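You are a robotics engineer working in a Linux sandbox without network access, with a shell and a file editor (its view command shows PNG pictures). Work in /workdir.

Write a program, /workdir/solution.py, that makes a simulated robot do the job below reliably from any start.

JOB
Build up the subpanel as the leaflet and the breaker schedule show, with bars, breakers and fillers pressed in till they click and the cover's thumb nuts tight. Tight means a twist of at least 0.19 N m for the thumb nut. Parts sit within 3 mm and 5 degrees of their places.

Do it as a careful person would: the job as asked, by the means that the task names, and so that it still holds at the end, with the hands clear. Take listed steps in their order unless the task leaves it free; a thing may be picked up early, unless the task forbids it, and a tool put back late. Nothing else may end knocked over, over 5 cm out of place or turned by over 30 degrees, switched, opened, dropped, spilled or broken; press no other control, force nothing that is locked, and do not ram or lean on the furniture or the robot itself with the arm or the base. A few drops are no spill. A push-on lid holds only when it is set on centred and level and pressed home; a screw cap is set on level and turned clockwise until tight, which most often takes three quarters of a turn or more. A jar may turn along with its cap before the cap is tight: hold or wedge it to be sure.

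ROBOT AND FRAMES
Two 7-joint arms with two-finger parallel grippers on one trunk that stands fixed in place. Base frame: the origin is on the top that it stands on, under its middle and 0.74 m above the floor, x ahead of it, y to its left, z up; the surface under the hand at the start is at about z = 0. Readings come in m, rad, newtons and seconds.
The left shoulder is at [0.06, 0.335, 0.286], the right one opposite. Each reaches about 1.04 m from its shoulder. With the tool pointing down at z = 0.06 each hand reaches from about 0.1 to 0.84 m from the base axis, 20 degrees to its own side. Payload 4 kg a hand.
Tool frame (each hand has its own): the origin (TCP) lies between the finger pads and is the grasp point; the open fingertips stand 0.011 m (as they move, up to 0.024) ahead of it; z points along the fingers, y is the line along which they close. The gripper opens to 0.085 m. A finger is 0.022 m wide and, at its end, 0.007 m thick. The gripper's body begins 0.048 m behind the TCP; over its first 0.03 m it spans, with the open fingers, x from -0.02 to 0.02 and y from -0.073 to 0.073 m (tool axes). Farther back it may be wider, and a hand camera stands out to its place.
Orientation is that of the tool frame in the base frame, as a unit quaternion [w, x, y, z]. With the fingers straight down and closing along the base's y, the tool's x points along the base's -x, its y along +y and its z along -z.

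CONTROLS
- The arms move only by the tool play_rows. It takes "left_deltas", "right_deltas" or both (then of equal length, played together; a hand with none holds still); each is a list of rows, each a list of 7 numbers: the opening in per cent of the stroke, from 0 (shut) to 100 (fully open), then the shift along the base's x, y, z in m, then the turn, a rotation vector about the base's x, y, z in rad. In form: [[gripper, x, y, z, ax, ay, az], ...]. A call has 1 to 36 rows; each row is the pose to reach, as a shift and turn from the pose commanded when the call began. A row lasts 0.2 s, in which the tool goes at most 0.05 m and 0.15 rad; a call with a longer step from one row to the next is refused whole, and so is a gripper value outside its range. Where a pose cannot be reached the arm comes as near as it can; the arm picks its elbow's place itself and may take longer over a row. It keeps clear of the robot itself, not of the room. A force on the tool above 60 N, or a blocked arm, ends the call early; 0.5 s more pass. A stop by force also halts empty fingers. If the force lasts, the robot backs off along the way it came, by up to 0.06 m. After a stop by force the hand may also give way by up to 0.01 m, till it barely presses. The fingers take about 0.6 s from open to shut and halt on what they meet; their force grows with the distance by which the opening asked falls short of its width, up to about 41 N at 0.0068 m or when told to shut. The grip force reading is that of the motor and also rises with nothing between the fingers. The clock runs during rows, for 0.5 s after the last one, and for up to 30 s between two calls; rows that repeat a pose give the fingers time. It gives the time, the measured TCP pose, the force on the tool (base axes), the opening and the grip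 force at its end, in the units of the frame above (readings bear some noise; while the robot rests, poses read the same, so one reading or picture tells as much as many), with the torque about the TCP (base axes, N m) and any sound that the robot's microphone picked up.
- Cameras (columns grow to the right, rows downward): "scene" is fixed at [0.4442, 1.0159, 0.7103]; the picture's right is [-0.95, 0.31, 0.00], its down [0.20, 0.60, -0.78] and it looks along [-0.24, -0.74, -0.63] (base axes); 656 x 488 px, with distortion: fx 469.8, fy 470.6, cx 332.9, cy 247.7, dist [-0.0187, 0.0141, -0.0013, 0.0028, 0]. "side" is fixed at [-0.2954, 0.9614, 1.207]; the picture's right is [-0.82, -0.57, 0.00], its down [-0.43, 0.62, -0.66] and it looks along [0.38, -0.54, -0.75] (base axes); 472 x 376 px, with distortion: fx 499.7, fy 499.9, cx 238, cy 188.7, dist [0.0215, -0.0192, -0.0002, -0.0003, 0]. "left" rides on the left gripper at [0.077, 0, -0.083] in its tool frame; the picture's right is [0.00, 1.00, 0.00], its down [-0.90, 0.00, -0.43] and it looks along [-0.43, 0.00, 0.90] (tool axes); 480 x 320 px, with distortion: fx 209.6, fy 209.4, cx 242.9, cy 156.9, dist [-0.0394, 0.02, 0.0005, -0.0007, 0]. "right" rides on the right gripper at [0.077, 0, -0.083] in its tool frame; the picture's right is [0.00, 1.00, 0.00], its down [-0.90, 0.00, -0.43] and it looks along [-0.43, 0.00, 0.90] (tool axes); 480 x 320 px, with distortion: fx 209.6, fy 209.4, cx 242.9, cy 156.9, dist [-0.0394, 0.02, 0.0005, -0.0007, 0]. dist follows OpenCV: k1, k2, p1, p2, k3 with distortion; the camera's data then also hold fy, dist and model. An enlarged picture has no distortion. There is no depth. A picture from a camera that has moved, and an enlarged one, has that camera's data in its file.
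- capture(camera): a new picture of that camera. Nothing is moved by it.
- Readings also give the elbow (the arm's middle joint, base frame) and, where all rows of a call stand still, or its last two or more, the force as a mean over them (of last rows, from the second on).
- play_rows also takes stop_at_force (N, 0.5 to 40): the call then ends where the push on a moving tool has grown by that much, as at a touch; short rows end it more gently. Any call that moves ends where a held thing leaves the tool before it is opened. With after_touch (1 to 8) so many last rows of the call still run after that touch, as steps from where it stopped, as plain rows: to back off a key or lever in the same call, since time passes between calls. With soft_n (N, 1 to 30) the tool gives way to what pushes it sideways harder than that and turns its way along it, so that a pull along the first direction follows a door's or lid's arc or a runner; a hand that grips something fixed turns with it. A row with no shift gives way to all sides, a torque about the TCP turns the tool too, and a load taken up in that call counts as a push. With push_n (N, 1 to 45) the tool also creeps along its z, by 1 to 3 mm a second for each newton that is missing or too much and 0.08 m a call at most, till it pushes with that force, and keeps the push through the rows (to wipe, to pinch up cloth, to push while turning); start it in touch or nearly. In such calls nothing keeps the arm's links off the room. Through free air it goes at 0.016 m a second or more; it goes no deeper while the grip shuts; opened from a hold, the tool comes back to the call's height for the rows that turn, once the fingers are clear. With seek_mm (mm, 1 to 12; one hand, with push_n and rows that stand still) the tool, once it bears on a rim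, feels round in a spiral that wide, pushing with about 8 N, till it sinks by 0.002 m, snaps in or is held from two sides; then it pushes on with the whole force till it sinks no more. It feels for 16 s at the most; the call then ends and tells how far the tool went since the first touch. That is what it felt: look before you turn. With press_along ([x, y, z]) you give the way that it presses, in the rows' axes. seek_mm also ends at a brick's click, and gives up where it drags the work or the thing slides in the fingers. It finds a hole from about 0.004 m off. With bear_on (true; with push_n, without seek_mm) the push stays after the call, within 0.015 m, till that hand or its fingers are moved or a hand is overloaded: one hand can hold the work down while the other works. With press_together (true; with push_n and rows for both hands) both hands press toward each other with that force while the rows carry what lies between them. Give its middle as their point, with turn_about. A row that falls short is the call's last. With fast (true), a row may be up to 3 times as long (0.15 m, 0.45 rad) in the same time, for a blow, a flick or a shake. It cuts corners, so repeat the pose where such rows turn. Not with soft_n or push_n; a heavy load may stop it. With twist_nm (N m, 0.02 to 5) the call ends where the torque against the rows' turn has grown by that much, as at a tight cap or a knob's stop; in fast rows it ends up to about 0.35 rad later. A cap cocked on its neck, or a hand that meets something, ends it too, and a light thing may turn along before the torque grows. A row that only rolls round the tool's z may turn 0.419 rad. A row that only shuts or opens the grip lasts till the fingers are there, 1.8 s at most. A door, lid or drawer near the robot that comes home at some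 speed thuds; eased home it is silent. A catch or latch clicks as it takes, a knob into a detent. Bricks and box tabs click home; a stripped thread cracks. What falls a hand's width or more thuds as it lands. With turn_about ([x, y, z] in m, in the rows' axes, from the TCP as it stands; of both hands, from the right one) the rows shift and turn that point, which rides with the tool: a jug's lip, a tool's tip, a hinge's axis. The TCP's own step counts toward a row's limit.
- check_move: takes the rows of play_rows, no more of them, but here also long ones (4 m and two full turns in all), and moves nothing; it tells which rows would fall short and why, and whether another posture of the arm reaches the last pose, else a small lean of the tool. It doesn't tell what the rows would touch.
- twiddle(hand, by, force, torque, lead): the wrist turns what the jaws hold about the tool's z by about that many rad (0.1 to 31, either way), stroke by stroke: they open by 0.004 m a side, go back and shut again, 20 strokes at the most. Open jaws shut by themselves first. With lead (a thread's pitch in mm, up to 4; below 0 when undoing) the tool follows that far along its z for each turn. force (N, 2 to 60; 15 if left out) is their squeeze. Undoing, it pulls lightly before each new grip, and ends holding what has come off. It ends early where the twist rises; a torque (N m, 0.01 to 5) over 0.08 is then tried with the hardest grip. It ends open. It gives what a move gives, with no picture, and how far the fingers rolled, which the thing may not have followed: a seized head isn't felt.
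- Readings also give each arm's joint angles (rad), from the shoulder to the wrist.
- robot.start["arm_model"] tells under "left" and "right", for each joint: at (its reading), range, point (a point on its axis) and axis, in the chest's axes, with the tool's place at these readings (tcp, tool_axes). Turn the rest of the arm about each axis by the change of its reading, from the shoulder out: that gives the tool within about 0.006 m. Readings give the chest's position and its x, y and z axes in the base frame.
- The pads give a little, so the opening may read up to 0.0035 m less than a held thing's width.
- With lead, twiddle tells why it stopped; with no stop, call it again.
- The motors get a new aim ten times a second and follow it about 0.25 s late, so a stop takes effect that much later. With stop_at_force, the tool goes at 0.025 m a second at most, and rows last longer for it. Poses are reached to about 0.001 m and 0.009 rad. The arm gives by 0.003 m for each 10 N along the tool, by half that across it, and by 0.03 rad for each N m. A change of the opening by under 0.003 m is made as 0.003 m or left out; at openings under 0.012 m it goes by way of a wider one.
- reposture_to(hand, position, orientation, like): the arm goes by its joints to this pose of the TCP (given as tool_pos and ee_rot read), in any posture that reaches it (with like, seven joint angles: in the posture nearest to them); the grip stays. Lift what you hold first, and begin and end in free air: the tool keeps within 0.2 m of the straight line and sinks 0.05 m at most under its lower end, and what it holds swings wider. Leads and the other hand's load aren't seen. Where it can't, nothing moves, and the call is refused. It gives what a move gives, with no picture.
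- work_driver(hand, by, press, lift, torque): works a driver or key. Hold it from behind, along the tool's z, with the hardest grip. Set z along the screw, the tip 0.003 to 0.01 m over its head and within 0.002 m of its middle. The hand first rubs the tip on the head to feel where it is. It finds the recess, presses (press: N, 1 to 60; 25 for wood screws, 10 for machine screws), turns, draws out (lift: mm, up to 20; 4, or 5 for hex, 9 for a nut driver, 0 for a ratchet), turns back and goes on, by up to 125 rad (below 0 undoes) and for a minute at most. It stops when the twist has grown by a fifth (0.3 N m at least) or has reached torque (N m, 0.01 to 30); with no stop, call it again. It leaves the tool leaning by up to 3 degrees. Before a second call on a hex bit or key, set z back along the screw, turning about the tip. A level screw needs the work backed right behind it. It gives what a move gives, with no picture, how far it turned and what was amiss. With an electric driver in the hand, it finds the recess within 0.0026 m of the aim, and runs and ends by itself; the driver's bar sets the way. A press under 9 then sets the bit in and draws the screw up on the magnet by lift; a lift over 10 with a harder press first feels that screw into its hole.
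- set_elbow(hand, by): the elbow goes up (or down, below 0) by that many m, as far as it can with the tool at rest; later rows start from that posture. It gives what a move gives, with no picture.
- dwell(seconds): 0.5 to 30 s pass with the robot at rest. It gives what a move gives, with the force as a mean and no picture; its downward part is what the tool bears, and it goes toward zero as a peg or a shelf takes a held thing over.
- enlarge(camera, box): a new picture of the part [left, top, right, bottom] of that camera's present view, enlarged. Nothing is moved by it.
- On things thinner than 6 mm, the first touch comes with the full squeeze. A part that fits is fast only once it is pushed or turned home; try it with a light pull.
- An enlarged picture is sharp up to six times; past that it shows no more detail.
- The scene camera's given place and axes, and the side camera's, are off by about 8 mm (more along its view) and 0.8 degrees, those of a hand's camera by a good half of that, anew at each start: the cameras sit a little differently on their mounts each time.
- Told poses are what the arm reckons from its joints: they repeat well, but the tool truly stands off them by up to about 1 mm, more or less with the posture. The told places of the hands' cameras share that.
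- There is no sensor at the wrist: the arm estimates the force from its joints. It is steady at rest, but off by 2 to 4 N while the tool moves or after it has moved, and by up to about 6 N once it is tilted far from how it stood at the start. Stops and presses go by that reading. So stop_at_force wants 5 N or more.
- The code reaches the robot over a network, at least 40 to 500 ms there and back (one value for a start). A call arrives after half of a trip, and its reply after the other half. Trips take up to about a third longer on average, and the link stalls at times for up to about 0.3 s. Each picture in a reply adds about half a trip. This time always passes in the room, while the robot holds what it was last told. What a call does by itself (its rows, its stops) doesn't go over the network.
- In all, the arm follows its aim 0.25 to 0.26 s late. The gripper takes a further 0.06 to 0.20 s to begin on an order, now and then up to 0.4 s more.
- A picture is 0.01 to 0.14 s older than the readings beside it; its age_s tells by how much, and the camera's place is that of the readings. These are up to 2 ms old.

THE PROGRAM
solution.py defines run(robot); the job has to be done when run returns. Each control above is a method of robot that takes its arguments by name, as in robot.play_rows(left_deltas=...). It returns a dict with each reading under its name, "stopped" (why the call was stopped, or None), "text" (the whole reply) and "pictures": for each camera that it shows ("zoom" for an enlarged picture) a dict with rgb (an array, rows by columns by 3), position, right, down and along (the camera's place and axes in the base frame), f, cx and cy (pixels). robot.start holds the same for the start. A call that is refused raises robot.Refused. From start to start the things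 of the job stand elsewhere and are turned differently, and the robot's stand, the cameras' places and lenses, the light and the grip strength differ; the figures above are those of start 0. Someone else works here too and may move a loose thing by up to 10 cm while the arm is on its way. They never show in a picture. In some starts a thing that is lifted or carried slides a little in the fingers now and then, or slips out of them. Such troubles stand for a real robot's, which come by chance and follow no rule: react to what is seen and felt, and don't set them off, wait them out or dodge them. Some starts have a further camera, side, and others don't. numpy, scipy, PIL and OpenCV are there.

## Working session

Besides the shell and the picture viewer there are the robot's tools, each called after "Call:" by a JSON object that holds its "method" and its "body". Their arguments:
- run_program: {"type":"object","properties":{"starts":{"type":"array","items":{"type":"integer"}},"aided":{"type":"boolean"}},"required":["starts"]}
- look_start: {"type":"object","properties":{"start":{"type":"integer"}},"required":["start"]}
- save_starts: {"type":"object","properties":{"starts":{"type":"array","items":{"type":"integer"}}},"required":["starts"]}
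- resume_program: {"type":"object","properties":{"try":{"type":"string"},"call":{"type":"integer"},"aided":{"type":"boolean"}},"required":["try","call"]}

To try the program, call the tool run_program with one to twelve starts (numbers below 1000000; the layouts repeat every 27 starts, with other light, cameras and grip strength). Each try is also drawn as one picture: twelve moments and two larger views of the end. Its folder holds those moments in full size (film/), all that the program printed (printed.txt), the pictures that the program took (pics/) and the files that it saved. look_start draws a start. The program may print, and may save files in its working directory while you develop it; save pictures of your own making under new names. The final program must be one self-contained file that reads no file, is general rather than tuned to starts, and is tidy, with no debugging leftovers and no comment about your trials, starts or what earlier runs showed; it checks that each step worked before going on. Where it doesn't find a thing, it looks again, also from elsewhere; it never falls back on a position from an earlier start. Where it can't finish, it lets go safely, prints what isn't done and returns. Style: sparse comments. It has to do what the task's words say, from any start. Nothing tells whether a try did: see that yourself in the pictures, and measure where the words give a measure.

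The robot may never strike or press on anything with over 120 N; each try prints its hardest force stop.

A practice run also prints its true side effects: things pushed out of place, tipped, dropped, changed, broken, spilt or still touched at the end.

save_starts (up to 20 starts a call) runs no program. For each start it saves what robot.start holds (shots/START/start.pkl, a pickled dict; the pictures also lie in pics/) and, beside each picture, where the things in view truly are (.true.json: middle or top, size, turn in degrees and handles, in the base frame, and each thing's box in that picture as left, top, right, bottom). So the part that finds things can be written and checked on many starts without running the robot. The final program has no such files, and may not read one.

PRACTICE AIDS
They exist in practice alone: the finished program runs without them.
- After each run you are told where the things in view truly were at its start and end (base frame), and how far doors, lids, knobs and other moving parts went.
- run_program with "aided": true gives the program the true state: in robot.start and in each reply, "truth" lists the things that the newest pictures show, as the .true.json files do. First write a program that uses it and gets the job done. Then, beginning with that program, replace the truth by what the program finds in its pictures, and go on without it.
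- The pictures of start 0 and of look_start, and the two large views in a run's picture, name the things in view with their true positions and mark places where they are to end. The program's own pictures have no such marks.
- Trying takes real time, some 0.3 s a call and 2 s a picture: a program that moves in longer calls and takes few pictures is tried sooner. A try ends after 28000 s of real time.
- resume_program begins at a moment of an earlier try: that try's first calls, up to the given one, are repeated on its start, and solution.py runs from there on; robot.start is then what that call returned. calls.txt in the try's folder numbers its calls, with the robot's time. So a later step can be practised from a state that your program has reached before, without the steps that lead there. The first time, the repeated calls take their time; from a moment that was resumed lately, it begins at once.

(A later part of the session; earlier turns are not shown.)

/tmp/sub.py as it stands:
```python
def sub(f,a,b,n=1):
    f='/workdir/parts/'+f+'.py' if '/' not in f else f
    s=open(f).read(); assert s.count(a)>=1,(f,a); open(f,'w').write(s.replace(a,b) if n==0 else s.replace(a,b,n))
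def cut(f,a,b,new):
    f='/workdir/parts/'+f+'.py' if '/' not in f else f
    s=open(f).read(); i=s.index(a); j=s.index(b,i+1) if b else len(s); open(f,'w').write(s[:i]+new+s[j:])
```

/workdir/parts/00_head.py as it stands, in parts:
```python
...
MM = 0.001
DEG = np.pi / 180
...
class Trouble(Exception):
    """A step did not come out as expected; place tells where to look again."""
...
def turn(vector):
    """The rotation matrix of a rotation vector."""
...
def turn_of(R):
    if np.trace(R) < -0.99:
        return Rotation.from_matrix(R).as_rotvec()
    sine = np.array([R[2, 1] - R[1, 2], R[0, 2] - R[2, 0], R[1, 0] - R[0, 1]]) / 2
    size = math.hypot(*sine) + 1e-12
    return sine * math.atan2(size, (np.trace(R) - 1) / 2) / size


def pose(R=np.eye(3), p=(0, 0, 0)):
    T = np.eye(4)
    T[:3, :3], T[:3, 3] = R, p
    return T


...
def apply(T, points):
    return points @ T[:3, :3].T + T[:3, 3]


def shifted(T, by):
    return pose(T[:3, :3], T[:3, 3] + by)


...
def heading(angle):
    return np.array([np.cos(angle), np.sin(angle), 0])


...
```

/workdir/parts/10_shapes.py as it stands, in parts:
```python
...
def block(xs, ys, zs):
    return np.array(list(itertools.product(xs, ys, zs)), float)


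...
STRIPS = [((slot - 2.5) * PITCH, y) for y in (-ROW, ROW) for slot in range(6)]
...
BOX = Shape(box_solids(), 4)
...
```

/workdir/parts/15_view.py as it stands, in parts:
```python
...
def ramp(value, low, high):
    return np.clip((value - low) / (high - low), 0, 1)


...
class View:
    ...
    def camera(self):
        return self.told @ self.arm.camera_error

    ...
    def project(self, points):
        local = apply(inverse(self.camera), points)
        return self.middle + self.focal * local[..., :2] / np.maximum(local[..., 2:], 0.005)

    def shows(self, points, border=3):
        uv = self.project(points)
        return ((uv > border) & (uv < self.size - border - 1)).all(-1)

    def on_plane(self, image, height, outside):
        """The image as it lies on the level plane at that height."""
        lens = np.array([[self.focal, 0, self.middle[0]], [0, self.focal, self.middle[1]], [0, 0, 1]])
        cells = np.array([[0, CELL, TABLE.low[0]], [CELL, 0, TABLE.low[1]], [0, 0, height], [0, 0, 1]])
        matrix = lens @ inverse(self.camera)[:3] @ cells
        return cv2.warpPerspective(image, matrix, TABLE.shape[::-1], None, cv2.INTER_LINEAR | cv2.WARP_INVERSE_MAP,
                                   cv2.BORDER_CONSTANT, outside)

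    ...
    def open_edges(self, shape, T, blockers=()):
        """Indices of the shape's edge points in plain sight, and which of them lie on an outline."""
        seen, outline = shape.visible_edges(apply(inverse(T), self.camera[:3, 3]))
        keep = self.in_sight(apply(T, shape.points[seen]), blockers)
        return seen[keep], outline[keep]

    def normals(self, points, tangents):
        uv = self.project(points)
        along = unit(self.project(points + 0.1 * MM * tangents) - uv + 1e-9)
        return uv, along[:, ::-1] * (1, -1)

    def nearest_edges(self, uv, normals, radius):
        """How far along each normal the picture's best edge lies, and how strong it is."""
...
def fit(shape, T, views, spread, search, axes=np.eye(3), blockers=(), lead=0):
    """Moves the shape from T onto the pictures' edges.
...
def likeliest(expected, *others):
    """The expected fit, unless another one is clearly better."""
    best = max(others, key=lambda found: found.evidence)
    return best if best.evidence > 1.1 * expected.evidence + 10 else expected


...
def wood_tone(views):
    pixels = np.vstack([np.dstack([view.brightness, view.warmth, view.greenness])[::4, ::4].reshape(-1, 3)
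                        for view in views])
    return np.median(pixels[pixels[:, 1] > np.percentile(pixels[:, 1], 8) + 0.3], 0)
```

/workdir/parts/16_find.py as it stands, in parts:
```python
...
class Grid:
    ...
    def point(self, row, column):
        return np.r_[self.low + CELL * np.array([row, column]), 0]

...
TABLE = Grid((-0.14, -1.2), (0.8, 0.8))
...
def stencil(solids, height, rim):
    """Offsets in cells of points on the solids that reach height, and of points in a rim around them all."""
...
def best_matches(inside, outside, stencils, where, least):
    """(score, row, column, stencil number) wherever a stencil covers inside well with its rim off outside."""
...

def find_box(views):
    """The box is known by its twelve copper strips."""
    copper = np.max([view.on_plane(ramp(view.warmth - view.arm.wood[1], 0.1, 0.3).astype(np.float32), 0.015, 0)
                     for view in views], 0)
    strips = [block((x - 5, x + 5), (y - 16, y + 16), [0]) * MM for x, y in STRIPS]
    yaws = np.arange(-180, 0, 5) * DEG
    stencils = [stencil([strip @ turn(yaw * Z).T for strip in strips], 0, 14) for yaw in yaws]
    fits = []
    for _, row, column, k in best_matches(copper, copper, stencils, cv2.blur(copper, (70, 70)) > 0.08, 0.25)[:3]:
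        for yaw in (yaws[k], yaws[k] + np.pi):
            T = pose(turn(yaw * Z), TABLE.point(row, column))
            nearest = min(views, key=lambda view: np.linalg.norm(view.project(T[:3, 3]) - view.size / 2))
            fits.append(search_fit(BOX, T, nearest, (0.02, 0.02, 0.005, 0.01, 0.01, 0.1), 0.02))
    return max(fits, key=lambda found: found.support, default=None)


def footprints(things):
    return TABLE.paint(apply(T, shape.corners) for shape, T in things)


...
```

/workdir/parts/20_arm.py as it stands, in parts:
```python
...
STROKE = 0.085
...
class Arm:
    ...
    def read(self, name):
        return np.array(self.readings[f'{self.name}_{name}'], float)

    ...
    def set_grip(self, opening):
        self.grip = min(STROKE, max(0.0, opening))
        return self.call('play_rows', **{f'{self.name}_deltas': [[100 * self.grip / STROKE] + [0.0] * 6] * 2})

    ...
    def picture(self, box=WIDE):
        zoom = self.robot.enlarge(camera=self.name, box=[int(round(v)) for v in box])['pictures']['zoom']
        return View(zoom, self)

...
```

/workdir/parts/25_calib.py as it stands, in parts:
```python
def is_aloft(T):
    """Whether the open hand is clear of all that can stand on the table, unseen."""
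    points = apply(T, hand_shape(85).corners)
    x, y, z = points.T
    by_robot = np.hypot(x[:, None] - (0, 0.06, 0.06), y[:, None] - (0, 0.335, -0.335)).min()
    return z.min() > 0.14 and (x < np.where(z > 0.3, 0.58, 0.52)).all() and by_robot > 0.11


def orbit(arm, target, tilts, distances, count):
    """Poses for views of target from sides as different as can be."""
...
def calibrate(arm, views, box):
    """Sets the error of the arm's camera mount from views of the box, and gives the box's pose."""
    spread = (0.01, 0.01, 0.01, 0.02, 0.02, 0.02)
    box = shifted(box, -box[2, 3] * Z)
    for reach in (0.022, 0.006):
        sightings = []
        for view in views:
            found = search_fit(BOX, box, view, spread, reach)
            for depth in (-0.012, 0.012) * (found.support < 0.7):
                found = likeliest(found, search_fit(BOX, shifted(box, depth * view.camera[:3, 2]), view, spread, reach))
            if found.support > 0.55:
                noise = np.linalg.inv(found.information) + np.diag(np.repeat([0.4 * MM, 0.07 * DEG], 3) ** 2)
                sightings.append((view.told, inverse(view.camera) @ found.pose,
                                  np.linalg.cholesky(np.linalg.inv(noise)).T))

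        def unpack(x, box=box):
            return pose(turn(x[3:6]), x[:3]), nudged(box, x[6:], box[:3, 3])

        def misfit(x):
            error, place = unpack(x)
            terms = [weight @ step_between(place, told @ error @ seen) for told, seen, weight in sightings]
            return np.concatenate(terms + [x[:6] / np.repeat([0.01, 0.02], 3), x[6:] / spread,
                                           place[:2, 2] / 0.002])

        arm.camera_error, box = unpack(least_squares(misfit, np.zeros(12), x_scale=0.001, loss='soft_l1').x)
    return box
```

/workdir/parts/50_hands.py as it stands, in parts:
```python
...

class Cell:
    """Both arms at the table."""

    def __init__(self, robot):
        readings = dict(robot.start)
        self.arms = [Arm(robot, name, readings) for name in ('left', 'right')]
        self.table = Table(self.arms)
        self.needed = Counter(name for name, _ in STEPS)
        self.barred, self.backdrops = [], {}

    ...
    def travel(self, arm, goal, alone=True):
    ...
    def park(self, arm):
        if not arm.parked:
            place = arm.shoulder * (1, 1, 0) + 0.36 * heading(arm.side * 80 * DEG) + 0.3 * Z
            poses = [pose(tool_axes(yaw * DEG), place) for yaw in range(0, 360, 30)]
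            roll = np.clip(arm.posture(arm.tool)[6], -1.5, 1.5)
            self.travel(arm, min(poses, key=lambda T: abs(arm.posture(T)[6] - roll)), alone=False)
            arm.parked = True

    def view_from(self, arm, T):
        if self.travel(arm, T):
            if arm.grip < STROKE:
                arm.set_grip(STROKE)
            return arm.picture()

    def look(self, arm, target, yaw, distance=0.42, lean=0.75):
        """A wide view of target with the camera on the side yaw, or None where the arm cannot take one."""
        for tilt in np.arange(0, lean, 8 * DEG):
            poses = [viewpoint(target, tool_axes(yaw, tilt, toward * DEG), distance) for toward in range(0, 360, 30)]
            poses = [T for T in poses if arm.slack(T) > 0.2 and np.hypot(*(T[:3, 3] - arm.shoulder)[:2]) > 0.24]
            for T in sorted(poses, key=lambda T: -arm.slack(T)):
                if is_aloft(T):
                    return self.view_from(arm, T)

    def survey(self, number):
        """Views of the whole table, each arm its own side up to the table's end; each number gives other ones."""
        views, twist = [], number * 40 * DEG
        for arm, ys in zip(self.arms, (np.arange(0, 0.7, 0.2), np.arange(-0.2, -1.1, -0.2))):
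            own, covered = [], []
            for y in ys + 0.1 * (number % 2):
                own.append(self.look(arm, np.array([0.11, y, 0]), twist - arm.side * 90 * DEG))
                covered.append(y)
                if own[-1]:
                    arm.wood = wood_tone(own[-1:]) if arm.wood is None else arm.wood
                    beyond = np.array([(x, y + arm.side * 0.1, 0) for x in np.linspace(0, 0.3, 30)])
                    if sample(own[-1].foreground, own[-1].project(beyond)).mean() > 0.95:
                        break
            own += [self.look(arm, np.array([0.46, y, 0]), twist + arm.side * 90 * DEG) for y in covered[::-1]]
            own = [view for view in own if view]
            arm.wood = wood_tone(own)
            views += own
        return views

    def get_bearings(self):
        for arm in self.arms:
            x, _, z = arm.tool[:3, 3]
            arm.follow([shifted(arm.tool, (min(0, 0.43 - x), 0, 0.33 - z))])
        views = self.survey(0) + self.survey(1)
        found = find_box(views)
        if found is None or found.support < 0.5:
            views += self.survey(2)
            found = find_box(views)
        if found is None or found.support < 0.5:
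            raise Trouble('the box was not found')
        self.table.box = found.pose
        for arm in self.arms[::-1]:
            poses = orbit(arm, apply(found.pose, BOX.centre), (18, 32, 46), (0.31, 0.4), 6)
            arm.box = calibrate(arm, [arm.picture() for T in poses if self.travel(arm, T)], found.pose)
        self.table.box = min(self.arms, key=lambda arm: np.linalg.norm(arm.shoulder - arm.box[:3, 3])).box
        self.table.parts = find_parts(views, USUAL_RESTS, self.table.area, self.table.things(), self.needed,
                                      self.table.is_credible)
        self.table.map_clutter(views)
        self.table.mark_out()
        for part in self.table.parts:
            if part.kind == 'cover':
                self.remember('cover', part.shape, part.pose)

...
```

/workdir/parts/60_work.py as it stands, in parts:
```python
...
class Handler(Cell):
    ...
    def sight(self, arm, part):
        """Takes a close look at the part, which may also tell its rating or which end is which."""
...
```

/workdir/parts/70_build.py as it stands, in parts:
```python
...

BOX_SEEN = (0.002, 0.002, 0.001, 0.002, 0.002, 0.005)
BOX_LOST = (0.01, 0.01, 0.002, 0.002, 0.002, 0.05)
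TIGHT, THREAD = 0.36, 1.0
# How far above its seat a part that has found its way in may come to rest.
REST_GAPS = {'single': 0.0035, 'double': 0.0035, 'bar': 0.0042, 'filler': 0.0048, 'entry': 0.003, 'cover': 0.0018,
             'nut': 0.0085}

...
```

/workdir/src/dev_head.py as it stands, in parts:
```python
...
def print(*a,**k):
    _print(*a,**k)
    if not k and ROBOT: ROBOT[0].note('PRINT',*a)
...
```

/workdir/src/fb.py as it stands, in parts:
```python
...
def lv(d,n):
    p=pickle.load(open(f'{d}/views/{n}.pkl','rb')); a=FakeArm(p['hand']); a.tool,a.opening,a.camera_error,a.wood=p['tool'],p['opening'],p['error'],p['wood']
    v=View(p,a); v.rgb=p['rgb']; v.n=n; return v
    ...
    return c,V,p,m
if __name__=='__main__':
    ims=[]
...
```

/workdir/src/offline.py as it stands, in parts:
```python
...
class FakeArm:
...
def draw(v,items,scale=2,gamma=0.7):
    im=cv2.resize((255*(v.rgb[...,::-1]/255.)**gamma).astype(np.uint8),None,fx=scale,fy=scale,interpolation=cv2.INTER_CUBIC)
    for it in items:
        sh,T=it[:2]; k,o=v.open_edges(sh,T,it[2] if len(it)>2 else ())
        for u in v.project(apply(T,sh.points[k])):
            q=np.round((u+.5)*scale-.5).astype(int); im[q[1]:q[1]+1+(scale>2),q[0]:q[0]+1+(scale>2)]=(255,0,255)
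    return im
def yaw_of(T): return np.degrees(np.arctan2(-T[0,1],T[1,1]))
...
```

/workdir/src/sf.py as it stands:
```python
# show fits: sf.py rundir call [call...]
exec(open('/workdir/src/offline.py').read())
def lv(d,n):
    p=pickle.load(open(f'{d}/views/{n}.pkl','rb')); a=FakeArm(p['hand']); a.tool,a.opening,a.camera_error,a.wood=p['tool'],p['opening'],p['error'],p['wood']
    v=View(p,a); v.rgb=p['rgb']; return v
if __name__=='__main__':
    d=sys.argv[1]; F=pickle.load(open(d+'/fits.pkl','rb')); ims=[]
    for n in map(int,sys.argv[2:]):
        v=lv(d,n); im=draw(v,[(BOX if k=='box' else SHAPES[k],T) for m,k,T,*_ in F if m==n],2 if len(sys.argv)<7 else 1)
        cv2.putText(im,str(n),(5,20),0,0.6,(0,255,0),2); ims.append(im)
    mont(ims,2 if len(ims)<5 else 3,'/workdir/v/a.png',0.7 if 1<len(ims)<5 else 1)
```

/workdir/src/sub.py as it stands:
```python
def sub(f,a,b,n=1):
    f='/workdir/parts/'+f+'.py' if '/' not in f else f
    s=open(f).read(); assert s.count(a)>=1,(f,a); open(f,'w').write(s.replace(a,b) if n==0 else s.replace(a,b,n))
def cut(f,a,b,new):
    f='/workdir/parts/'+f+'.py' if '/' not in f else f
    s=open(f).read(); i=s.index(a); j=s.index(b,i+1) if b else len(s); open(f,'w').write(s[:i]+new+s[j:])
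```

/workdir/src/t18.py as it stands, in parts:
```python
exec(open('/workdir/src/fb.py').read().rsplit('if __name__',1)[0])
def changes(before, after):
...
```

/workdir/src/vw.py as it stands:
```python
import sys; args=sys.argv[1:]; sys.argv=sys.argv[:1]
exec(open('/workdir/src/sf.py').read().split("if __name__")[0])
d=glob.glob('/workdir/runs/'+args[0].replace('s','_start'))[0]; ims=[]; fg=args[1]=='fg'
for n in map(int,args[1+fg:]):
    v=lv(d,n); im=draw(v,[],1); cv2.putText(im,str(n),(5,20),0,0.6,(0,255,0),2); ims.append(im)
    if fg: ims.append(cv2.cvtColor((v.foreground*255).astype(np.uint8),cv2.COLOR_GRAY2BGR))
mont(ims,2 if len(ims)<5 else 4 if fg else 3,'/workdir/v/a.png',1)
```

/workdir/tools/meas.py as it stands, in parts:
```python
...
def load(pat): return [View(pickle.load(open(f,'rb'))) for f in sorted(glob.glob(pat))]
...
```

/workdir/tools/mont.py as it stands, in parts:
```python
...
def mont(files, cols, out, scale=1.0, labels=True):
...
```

```bash
cd /workdir; tail -22 runs/030_start97/trace.txt | sed 's/  */ /g' | cut -c1-200; python3 - <<'EOF'
import pickle,numpy as np
np.set_printoptions(precision=2,suppress=True,linewidth=200)
L=pickle.load(open('/workdir/runs/030_start97/log.pkl','rb'))
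for n,k,d in L[54:]:
    if isinstance(d,dict) and 'left_joint angles' in d: print(d['n'],n,np.array(d['left_joint angles']),np.array(d['left_tool_pos']),np.array(d['left_elbow']),np.array(d['left_wrist_force']),np.array(d['right_tool_pos']),np.array(d['right_elbow']))
EOF
grep -c . runs/030_start48/trace.txt; grep enla runs/030_start48/trace.txt | awk '{printf "%s%s ",$1,$4}'
```

```text
48 86s play r travel<view_from<look p[ 459.8 -198.4 329.9] F[-0. 0. 0.] w85.2 
49 0s enla r view_from<look<survey 
50 91s play r travel<park<travel p[ 123.1 -684.3 300. ] F[-1. 1. -0.] w85.2 
51 98s play l travel<view_from<look p[154.4 101.5 327.1] F[0. 0. 1.] w85.2 
52 98s play l travel<view_from<look p[155.4 101.1 327.4] F[-1. 1. 1.] w85.2 
53 102s repo l reposture<travel<view_from p[155.2 101.6 327.3] F[-0. -0. 2.] w85.2 
54 104s play l travel<view_from<look p[155.3 100.1 327.5] F[-2. 2. 2.] w85.2 
55 0s enla l view_from<look<survey 
56 107s play l travel<view_from<look p[292.9 407.9 253. ] F[-1. 0. 3.] w85.2 
57 0s enla l view_from<look<survey 
58 110s play l travel<view_from<look p[189.2 545.8 317.2] F[-2. -1. 2.] w85.2 
59 0s enla l view_from<look<survey 
60 112s play l travel<view_from<look p[108.4 701.4 330. ] F[-1. 2. 1.] w85.2 
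61 0s enla l view_from<look<survey 
62 116s play l travel<view_from<look p[236.3 711.4 330.7] F[-0. 1. 2.] w85.2 {'stopped': 'stopped in row 12 (left hand): the force on the tool passed its limit at 60 N (the readings are from after the
 PRINT Trouble: the left arm was stopped: stopped in row 12 (left hand): the force on the tool passed its limit at 60 N (the readings are from after the stop); the commanded pose is now the measured o
63 117s play l travel<park p[235.6 711.1 330.4] F[-2. -2. 2.] w85.2 {'stops so far': '1, the hardest at 60 N'}
64 121s repo l reposture<travel<park p[122.7 684.8 300.1] F[-1. 2. 1.] w85.2 {'stops so far': '1, the hardest at 60 N'}
65 122s play l travel<park p[122.8 684.8 299.9] F[-1. 2. 1.] w85.2 {'stops so far': '1, the hardest at 60 N'}
 PRINT Not done: cable entry, cable entry, neutral bar, ground bar, 60 A breaker, 15 A breaker, 20 A breaker, 10 A breaker, 20 A breaker, 30 A breaker, 15 A breaker, 20 A breaker, cover, filler, fille
 cpu 4
 real 59 57
56 play_rows [-0.1   0.47  0.45  1.73 -0.16  1.7   1.5 ] [0.29 0.41 0.25] [0.25 0.35 0.66] [-1.4  0.2  3.1] [ 0.12 -0.68  0.3 ] [ 0.09 -0.39  0.7 ]
58 play_rows [-0.36  0.07  0.59  1.81  0.08  1.54  1.81] [0.19 0.55 0.32] [0.09 0.35 0.7 ] [-2.2 -1.2  1.5] [ 0.12 -0.68  0.3 ] [ 0.09 -0.39  0.7 ]
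60 play_rows [-0.8   0.18  0.8   1.63 -0.14  1.39  2.49] [0.11 0.7  0.33] [0.11 0.39 0.7 ] [-0.8  2.2  0.7] [ 0.12 -0.68  0.3 ] [ 0.09 -0.39  0.7 ]
62 play_rows [-0.38  0.33  1.09  1.55 -0.33  1.4   0.96] [0.24 0.71 0.33] [0.19 0.39 0.68] [-0.5  0.6  2.3] [ 0.12 -0.68  0.3 ] [ 0.09 -0.39  0.7 ]
63 play_rows [-0.39  0.34  1.09  1.54 -0.33  1.42  0.96] [0.24 0.71 0.33] [0.19 0.39 0.68] [-2.3 -2.   1.8] [ 0.12 -0.68  0.3 ] [ 0.09 -0.39  0.7 ]
64 reposture_to [-1.37  0.14  0.04  1.73 -0.01  1.27  0.88] [0.12 0.68 0.3 ] [0.07 0.39 0.7 ] [-0.9  1.9  0.7] [ 0.12 -0.68  0.3 ] [ 0.09 -0.39  0.7 ]
65 play_rows [-1.37  0.14  0.04  1.73 -0.01  1.27  0.88] [0.12 0.68 0.3 ] [0.07 0.39 0.7 ] [-1.   1.9  0.7] [ 0.12 -0.68  0.3 ] [ 0.09 -0.39  0.7 ]
147
5l 7l 9l 11l 13l 15l 17l 19l 28r 30r 32r 34r 36r 41r 43r 45r 47r 49r 55l 57l 59l 61l 66l 68l 70l 72l 76r 78r 81r 83r 85r 87r 89r 91r 93r 95r 98l 100l 102l 104l 106l 108l 114l 116l 123r 126r 128r 130r 132r 134r 136r 138r 140r 142r 
```

View /workdir/runs/030_start97/film.png

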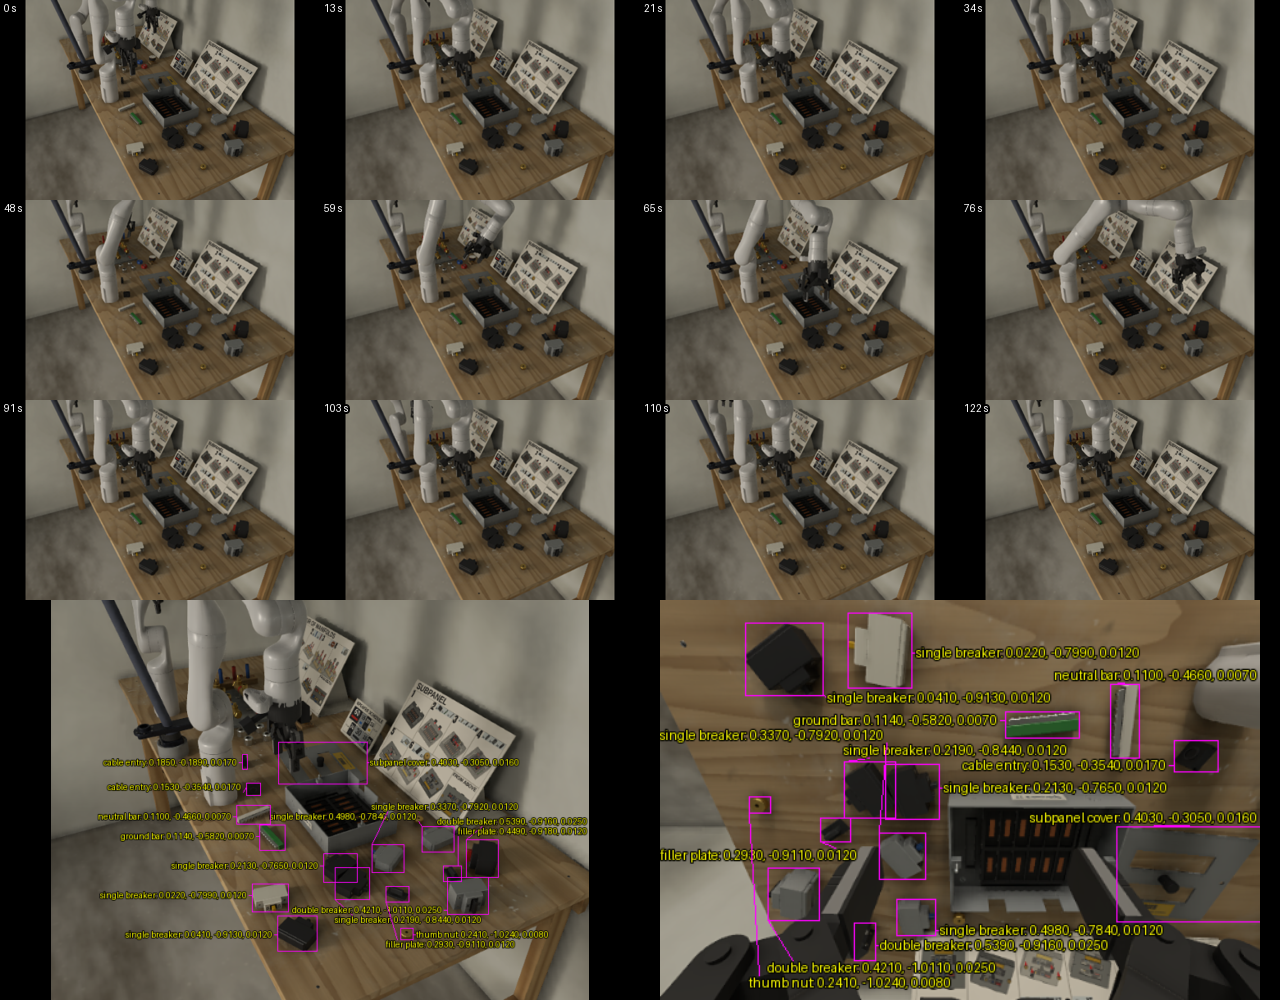

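```bash
cd /workdir; OMP_NUM_THREADS=1 python3 src/vw.py 030s97 9 11 13 57 59 61; head -20 runs/030_start97/trace.txt | grep play | cut -c1-100; python3 - <<'EOF'
import pickle,numpy as np,cv2
s=pickle.load(open('/workdir/runs/030_start97/start.pkl','rb'))
ims=[cv2.resize(p['rgb'],(656,488)) for c,p in s['pictures'].items() if c in('scene','side','left')]
print({c:np.round(p['position'],2) for c,p in s['pictures'].items()})
cv2.imwrite('/workdir/v/b.png',np.hstack(ims)[...,::-1])
EOF
```

```text
1 1s play l get_bearings p[429.6 -87.8 330.8] F[-1.  0.  0.] w85.2 
2 2s play r get_bearings p[  62.4 -675.8  329.8] F[ 0. -0.  1.] w85.2 
3 4s play r travel<park<travel p[ 122.  -685.6  300.2] F[-1. -0. -0.] w85.2 
4 8s play l travel<view_from<look p[155.3  80.5 316.9] F[-1.  2.  1.] w85.2 
6 10s play l travel<view_from<look p[227.1 133.9 302.4] F[-2. -0.  1.] w85.2 
8 13s play l travel<view_from<look p[262.6 487.7 279.7] F[-2.  2.  1.] w85.2 
10 15s play l travel<view_from<look p[149.1 578.5 327.2] F[-1.  0.  3.] w85.2 
12 21s play l travel<view_from<look p[461.2 599.1 329.8] F[-1.  0.  1.] w85.2 
14 24s play l travel<view_from<look p[458.9 399.7 330.5] F[-0. -0.  0.] w85.2 
16 26s play l travel<view_from<look p[459.7 198.7 330.2] F[-2.  2.  1.] w85.2 
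18 28s play l travel<view_from<look p[459.4  -2.  330.5] F[-2.  1. -0.] w85.2 
20 34s play l travel<park<travel p[122.6 685.1 300. ] F[-1. -0.  0.] w85.2 
{'scene': array([-0.28, -1.63,  0.89]), 'right': array([-0.01, -0.68,  0.45]), 'left': array([ 0.37, -0.09,  0.37]), 'side': array([-0.2 , -0.65,  1.49])}
```

View /workdir/v/a.png

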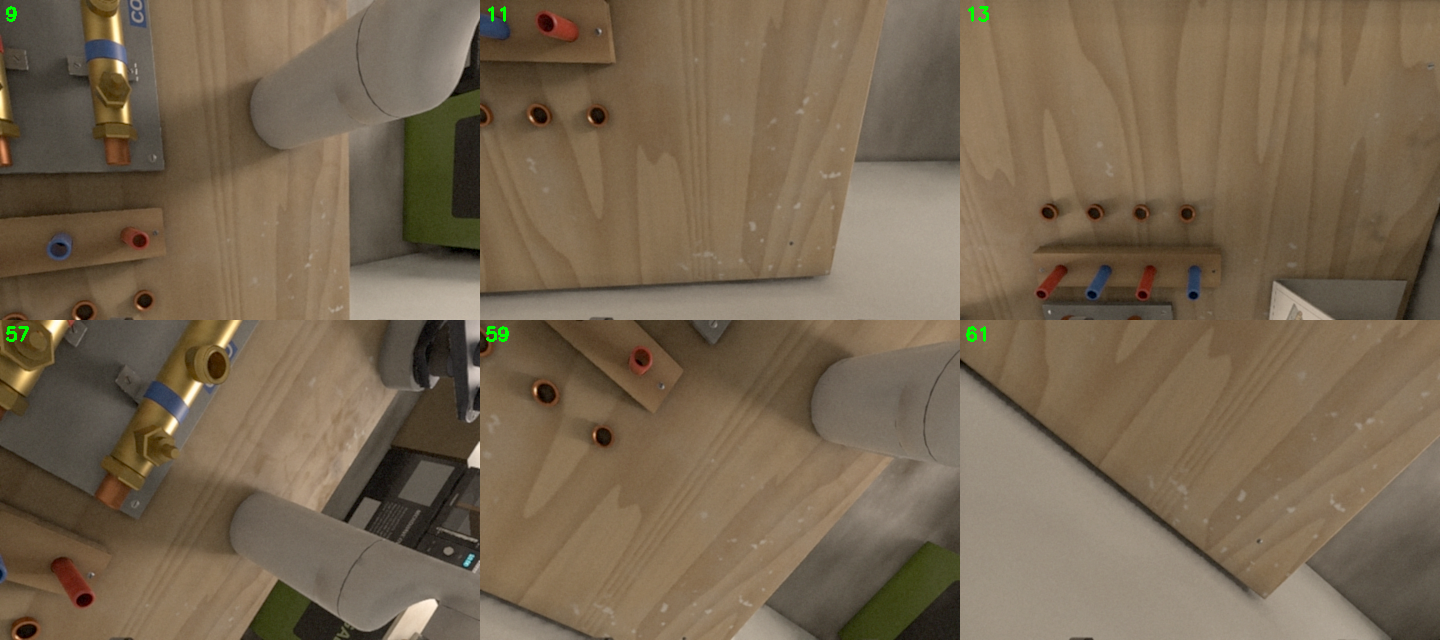

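View /workdir/v/b.png

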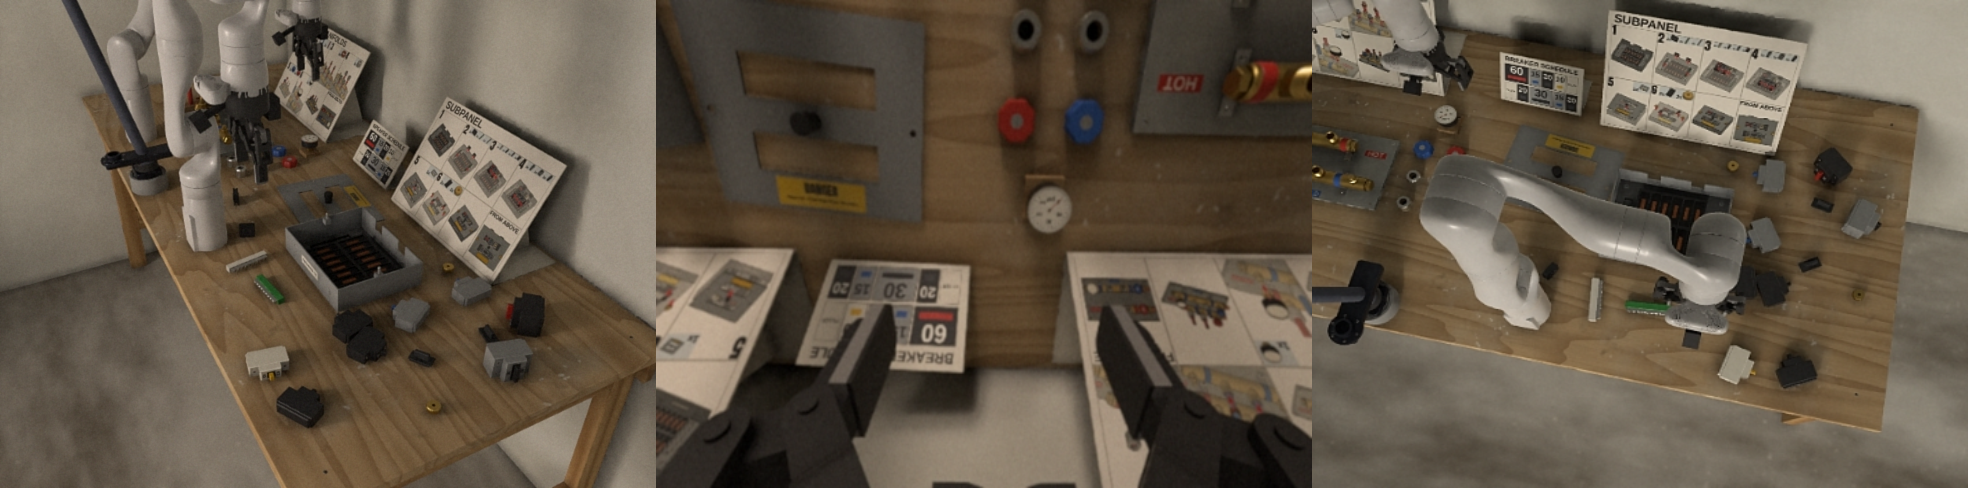

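```bash
cd /workdir; cat > /tmp/t.py <<'EOF'
import sys; sys.argv=sys.argv[:1]
exec(open('/workdir/src/fb.py').read().split("if __name__")[0])
d='runs/030_start48'; ns=[int(l.split()[0]) for l in open(d+'/trace.txt') if 'enla' in l]; V=[lv(d,n) for n in ns]
for h in ('left','right'):
    own=[v for v in V if v.arm.name==h]; w=wood_tone(own); print(h,w,[v.arm.wood for v in own[::6]])
    for v in own: v.arm.wood=w
V=V[:36]
_s=search_fit
def search_fit(*a,**k):
    f=_s(*a,**k); print(a[2].n,(a[1][:3,3]*1000).round(),round(yaw_of(a[1])),'->',(f.pose[:3,3]*1000).round(),'%.2f'%f.support); return f
find_box(V)
sh=[v for v in V if v.shows(np.array([[0.27,-0.53,0.02]]),40).all()]; ims=[]
for v in sh[:6]: im=draw(v,[],1); cv2.putText(im,str(v.n),(5,20),0,0.6,(0,255,0),2); ims+=[im,cv2.cvtColor((255*ramp(v.warmth-v.arm.wood[1],0.1,0.3)).astype(np.uint8),cv2.COLOR_GRAY2BGR)]
mont(ims,4,'/workdir/v/a.png',0.8)
EOF
OMP_NUM_THREADS=1 python3 /tmp/t.py
```

```text
left [4.54 0.67 0.08] [None, array([4.7 , 0.64, 0.07], dtype=float32), array([4.51, 0.67, 0.08], dtype=float32), array([4.55, 0.67, 0.08], dtype=float32)]
right [4.62 0.61 0.08] [None, array([4.63, 0.6 , 0.08], dtype=float32), array([4.61, 0.61, 0.08], dtype=float32), array([4.61, 0.61, 0.08], dtype=float32), array([4.62, 0.61, 0.08], dtype=float32)]
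81 [ 270. -530.    0.] -85 -> [ 267. -532.   -1.] 0.34
81 [ 270. -530.    0.] 95 -> [ 267. -532.   -1.] 0.35
81 [ 272. -556.    0.] -85 -> [ 269. -532.   -2.] 0.35
81 [ 272. -556.    0.] 95 -> [ 271. -532.   -3.] 0.35
81 [ 270. -518.    0.] -105 -> [ 264. -529.   -1.] 0.29
81 [ 270. -518.    0.] 75 -> [ 264. -529.   -1.] 0.29
```

View /workdir/v/a.png

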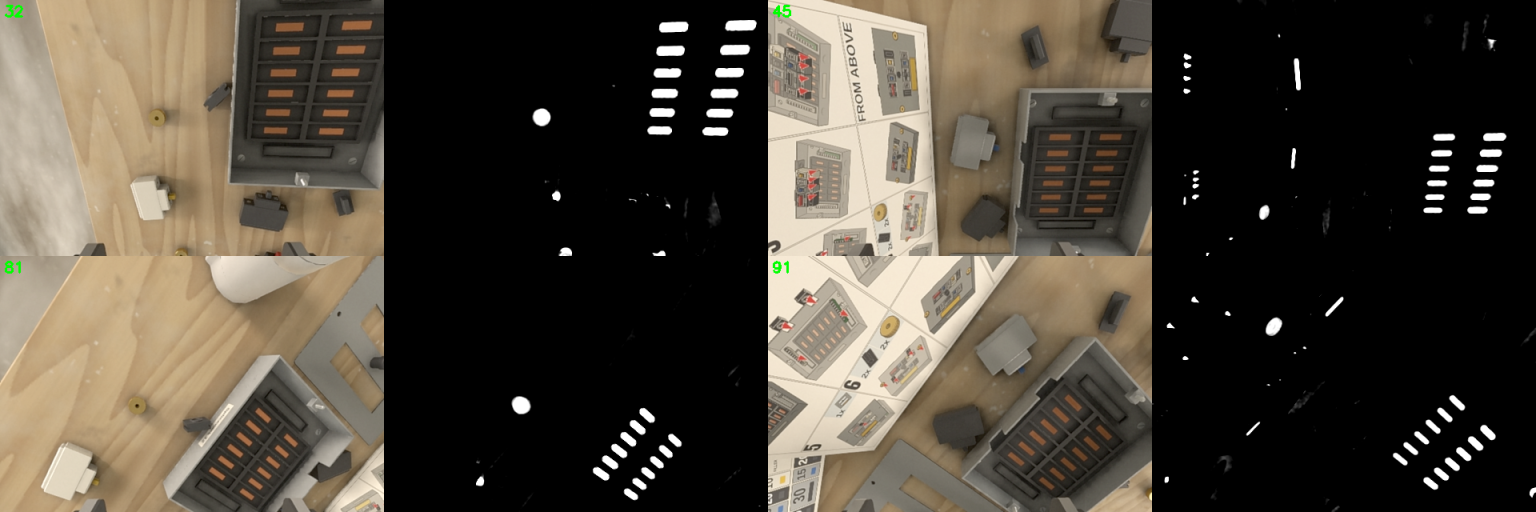

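```bash
cd /workdir; python3 - <<'EOF'
exec(open('/workdir/src/sub.py').read())
cut('16_find',"def find_box(views):","def footprints(",'''def box_in(view, T, spread, reach):
    """The box as fitted in a view whose camera may also be off along its line of sight."""
    found = search_fit(BOX, T, view, spread, reach)
    for depth in (-0.012, 0.012) * (found.support < 0.7):
        found = likeliest(found, search_fit(BOX, shifted(T, depth * view.camera[:3, 2]), view, spread, reach))
    return found


def find_box(views):
    """The pose of the box but for a half turn, or None. It is known by its twelve copper strips."""
    copper = np.max([view.on_plane(ramp(view.warmth - view.arm.wood[1], 0.1, 0.3).astype(np.float32), 0.015, 0)
                     for view in views], 0)
    strips = [block((x - 5, x + 5), (y - 16, y + 16), [0]) * MM for x, y in STRIPS]
    yaws = np.arange(-180, 0, 5) * DEG
    stencils = [stencil([strip @ turn(yaw * Z).T for strip in strips], 0, 14) for yaw in yaws]
    for _, row, column, k in best_matches(copper, copper, stencils, cv2.blur(copper, (70, 70)) > 0.08, 0.25)[:4]:
        T = pose(turn(yaws[k] * Z), TABLE.point(row, column))
        nearest = sorted(views, key=lambda view: np.linalg.norm(view.project(T[:3, 3]) - view.size / 2))[:4]
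        fits = [box_in(view, T, (0.02, 0.02, 0.01, 0.02, 0.02, 0.1), 0.02) for view in nearest]
        found = max(fits, key=lambda found: found.evidence)
        if found.support > 0.5:
            return pose(turn(turn_of(found.pose[:3, :3]) * Z), found.pose[:3, 3] * (1, 1, 0))


''')
sub('25_calib','''            found = search_fit(BOX, box, view, spread, reach)
            for depth in (-0.012, 0.012) * (found.support < 0.7):
                found = likeliest(found, search_fit(BOX, shifted(box, depth * view.camera[:3, 2]), view, spread, reach))
''','''            found = box_in(view, box, spread, reach)
''')
sub('25_calib',"    box = shifted(box, -box[2, 3] * Z)\n","")
sub('25_calib',"return z.min() > 0.14 and (x < np.where(z > 0.3, 0.58, 0.52)).all() and by_robot > 0.11","return z.min() > 0.14 and (x < np.where(z > 0.3, 0.58, 0.52)).all() and y.max() < 0.74 and by_robot > 0.11")
sub('25_calib',"is clear of all that can stand on the table, unseen.","is clear of the walls and of all that can stand on the table, unseen.")
sub('50_hands',"ys + 0.1 * (number % 2)","ys - arm.side * 0.1 * (number % 2)")
sub('50_hands',"0.36 * heading(arm.side * 80 * DEG)","0.33 * heading(arm.side * 80 * DEG)")
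cut('50_hands',"    def view_from(self, arm, T):","    def look(self",'''    def view_from(self, arm, T):
        """The wide view from T, or None where the arm does not get there."""
        try:
            if self.travel(arm, T):
                if arm.grip < STROKE:
                    arm.set_grip(STROKE)
                return arm.picture()
        except Trouble as trouble:
            print('Trouble:', trouble)

''')
cut('50_hands',"        found = find_box(views)\n        if found is None or","        self.table.box = min(",'''        box = find_box(views)
        if box is None:
            views += self.survey(2)
            box = find_box(views)
        if box is None:
            raise Trouble('the box was not found')
        self.table.box, shots = box, []
        for arm in self.arms[::-1]:
            poses = orbit(arm, apply(box, BOX.centre), (18, 32, 46), (0.31, 0.4), 6)
            shots += filter(None, [self.view_from(arm, T) for T in poses])
            arm.box = calibrate(arm, [view for view in shots if view.arm is arm], box)
        way_round = max((np.eye(4), pose(turn(np.pi * Z))), key=lambda T: sum(
            fit(BOX, view.arm.box @ T, [view], BOX_SEEN, 0.002).evidence for view in shots))
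        for arm in self.arms:
            arm.box = arm.box @ way_round
''')
sub('70_build',"BOX_SEEN = (0.002, 0.002, 0.001, 0.002, 0.002, 0.005)\nBOX_LOST = (0.01, 0.01, 0.002, 0.002, 0.002, 0.05)\n","")
sub('50_hands',"\nclass Cell:","\nBOX_SEEN = (0.002, 0.002, 0.001, 0.002, 0.002, 0.005)\nBOX_LOST = (0.01, 0.01, 0.002, 0.002, 0.002, 0.05)\n\n\nclass Cell:")
EOF
cat > src/t24.py <<'EOF'
import sys; args=sys.argv[1:]; sys.argv=sys.argv[:1]
exec(open('/workdir/src/fb.py').read().split("if __name__")[0])
_b=box_in
for d in args:
    L=[l for l in open(d+'/trace.txt') if ' enla ' in l or 'STATE' in l]; L=L[:next((i for i,l in enumerate(L) if 'STATE' in l or 'remember' in l),len(L))]
    V=[lv(d,int(l.split()[0])) for l in L]; arms={}
    for h in ('left','right'):
        a=arms[h]=FakeArm(h); a.wood=wood_tone([v for v,l in zip(V,L) if v.arm.name==h and 'look' in l])
    for v in V: v.arm=arms[v.arm.name]
    S=[v for v,l in zip(V,L) if 'look' in l][:36]; O=[v for v,l in zip(V,L) if 'look' not in l]; sup=[]
    def box_in(*a): f=_b(*a); sup.append(round(f.support,2)); return f
    t0=time.time(); box=find_box(S); t0=time.time()-t0; box_in=_b
    out=''
    if box is not None and O:
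        for a in arms.values(): a.box=calibrate(a,[v for v in O if v.arm is a],box)
        E=np.array([[fit(BOX,v.arm.box@T,[v],BOX_SEEN,0.002)[1:3] for v in O] for T in (np.eye(4),pose(turn(np.pi*Z)))])
        out=f'ev {E[...,1].sum(1).round()} wins {(E[0,:,1]>E[1,:,1]).sum()}/{len(O)} minsup {E[0,:,0].min():.2f} err {[(a.camera_error[:3,3]*1000).round().tolist() for a in arms.values()]}'
    print(d[5:],'%.0fs'%t0,sup,box is not None and ((box[:2,3]*1000).round(),round(yaw_of(box),1)),out,flush=True)
EOF
OMP_NUM_THREADS=1 timeout 570 python3 src/t24.py runs/030_start{48,100,60} runs/028_* runs/027_start{33,49} & OMP_NUM_THREADS=1 timeout 570 python3 src/t24.py runs/023_start{27,32,34,36,40,42,45}; wait
```

```text
023_start27 3s [0.83, 0.86, 0.83, 0.83] (array([325., 122.]), np.float64(-90.4)) ev [11918. 11142.] wins 12/12 minsup 0.77 err [[-6.0, 1.0, 6.0], [-2.0, -1.0, 4.0]]
030_start48 34s [0.38, 0.39, 0.41, 0.34, 0.38, 0.4, 0.33, 0.41, 0.3, 0.27, 0.29, 0.27, 0.29, 0.28, 0.28, 0.25] False 
023_start32 4s [0.79, 0.81, 0.87, 0.88] (array([ 323., -382.]), np.float64(-90.4)) ev [11698. 10933.] wins 12/12 minsup 0.76 err [[-4.0, -2.0, -6.0], [1.0, 3.0, -3.0]]
030_start100 7s [0.75, 0.82, 0.72, 0.75] (array([ 267., -533.]), np.float64(-89.9)) ev [10496.  9779.] wins 12/12 minsup 0.71 err [[0.0, 2.0, -5.0], [-1.0, -2.0, -2.0]]
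023_start34 1s [0.82, 0.81, 0.8, 0.76] (array([327., 121.]), np.float64(-89.8)) ev [10868. 10167.] wins 12/12 minsup 0.72 err [[-6.0, 1.0, -2.0], [-0.0, -4.0, -8.0]]
030_start60 6s [0.83, 0.81, 0.78, 0.86] (array([ 323., -482.]), np.float64(-89.8)) ev [12038. 11273.] wins 12/12 minsup 0.81 err [[2.0, 4.0, -5.0], [2.0, 5.0, -0.0]]
023_start36 5s [0.72, 0.7, 0.77, 0.78] (array([ 319., -285.]), np.float64(-89.4)) ev [10355.  9590.] wins 12/12 minsup 0.68 err [[-4.0, -1.0, 0.0], [3.0, 1.0, 8.0]]
028_start37 5s [0.78, 0.86, 0.86, 0.84] (array([ 220., -527.]), np.float64(-89.8)) ev [11445. 10740.] wins 12/12 minsup 0.77 err [[-2.0, -0.0, 1.0], [-2.0, 3.0, -1.0]]
023_start40 2s [0.81, 0.85, 0.81, 0.76] (array([319., 119.]), np.float64(-90.2)) ev [11778. 10992.] wins 12/12 minsup 0.79 err [[-2.0, 1.0, -9.0], [1.0, -1.0, 9.0]]
028_start76 3s [0.83, 0.84, 0.82, 0.81] (array([ 320., -376.]), np.float64(-89.9)) ev [11887. 11094.] wins 12/12 minsup 0.81 err [[2.0, -2.0, 1.0], [-0.0, -3.0, -1.0]]
023_start42 3s [0.8, 0.82, 0.83, 0.82] (array([ 324., -283.]), np.float64(-89.8)) ev [11363. 10556.] wins 12/12 minsup 0.75 err [[1.0, 7.0, 3.0], [5.0, 2.0, -3.0]]
023_start45 2s [0.78, 0.87, 0.83, 0.86] (array([ 324., -532.]), np.float64(-90.5)) ev [11736. 10984.] wins 12/12 minsup 0.74 err [[2.0, 1.0, -9.0], [5.0, -0.0, 2.0]]
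027_start33 4s [0.72, 0.65, 0.73, 0.72] (array([ 318., -479.]), np.float64(-89.6)) ev [10202.  9454.] wins 12/12 minsup 0.67 err [[0.0, -3.0, 2.0], [-3.0, -1.0, -5.0]]
027_start49 5s [0.69, 0.72, 0.76, 0.78] (array([ 325., -375.]), np.float64(-89.8)) ev [10639.  9885.] wins 12/12 minsup 0.69 err [[1.0, -1.0, -4.0], [4.0, -1.0, -4.0]]
```

```bash
cd /workdir; cat > /tmp/t.py <<'EOF'
import sys; sys.argv=sys.argv[:1]
exec(open('/workdir/src/fb.py').read().split("if __name__")[0])
ims=[]
for d,ns,p in (('runs/030_start48',(32,45),(0.27,-0.53,0)),('runs/030_start100',(45,),(0.27,-0.53,0))):
  for n in ns:
    v=lv(d,n); T=pose(turn(-np.pi/2*Z),p); f=box_in(v,T,(0.02,0.02,0.01,0.02,0.02,0.1),0.02)
    k,o=v.open_edges(BOX,f.pose); uv,nn=v.normals(apply(f.pose,BOX.points[k]),BOX.tangents[k]@f.pose[:3,:3].T); off,st=v.nearest_edges(uv,nn,2)
    print(n,v.focal,f.support,(f.pose[:3,3]*1000).round(),'strength pct',np.percentile(st,[10,25,50,75,90]).round(1),'off',np.percentile(np.abs(off),[25,50,75]).round(2))
    u=v.project(f.pose[:3,3])*3; ims.append(cv2.getRectSubPix(draw(v,[(BOX,f.pose)],3,1),(640,800),(float(u[0]),float(u[1]))))
mont(ims,3,'/workdir/v/a.png',1)
EOF
OMP_NUM_THREADS=1 python3 /tmp/t.py
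```

```text
32 328.4 0.7747133766102425 [ 265. -531.  -10.] strength pct [ 9.2 15.6 23.6 37.9 42.4] off [0.19 0.4  0.72]
45 328.4 0.7923896237249779 [ 271. -529.  -12.] strength pct [ 5.8 11.9 21.2 28.5 32.8] off [0.16 0.32 0.55]
45 328.4 0.7539753871435326 [ 266. -531.   -1.] strength pct [ 4.8 10.3 16.8 22.3 26. ] off [0.2  0.43 0.73]
```

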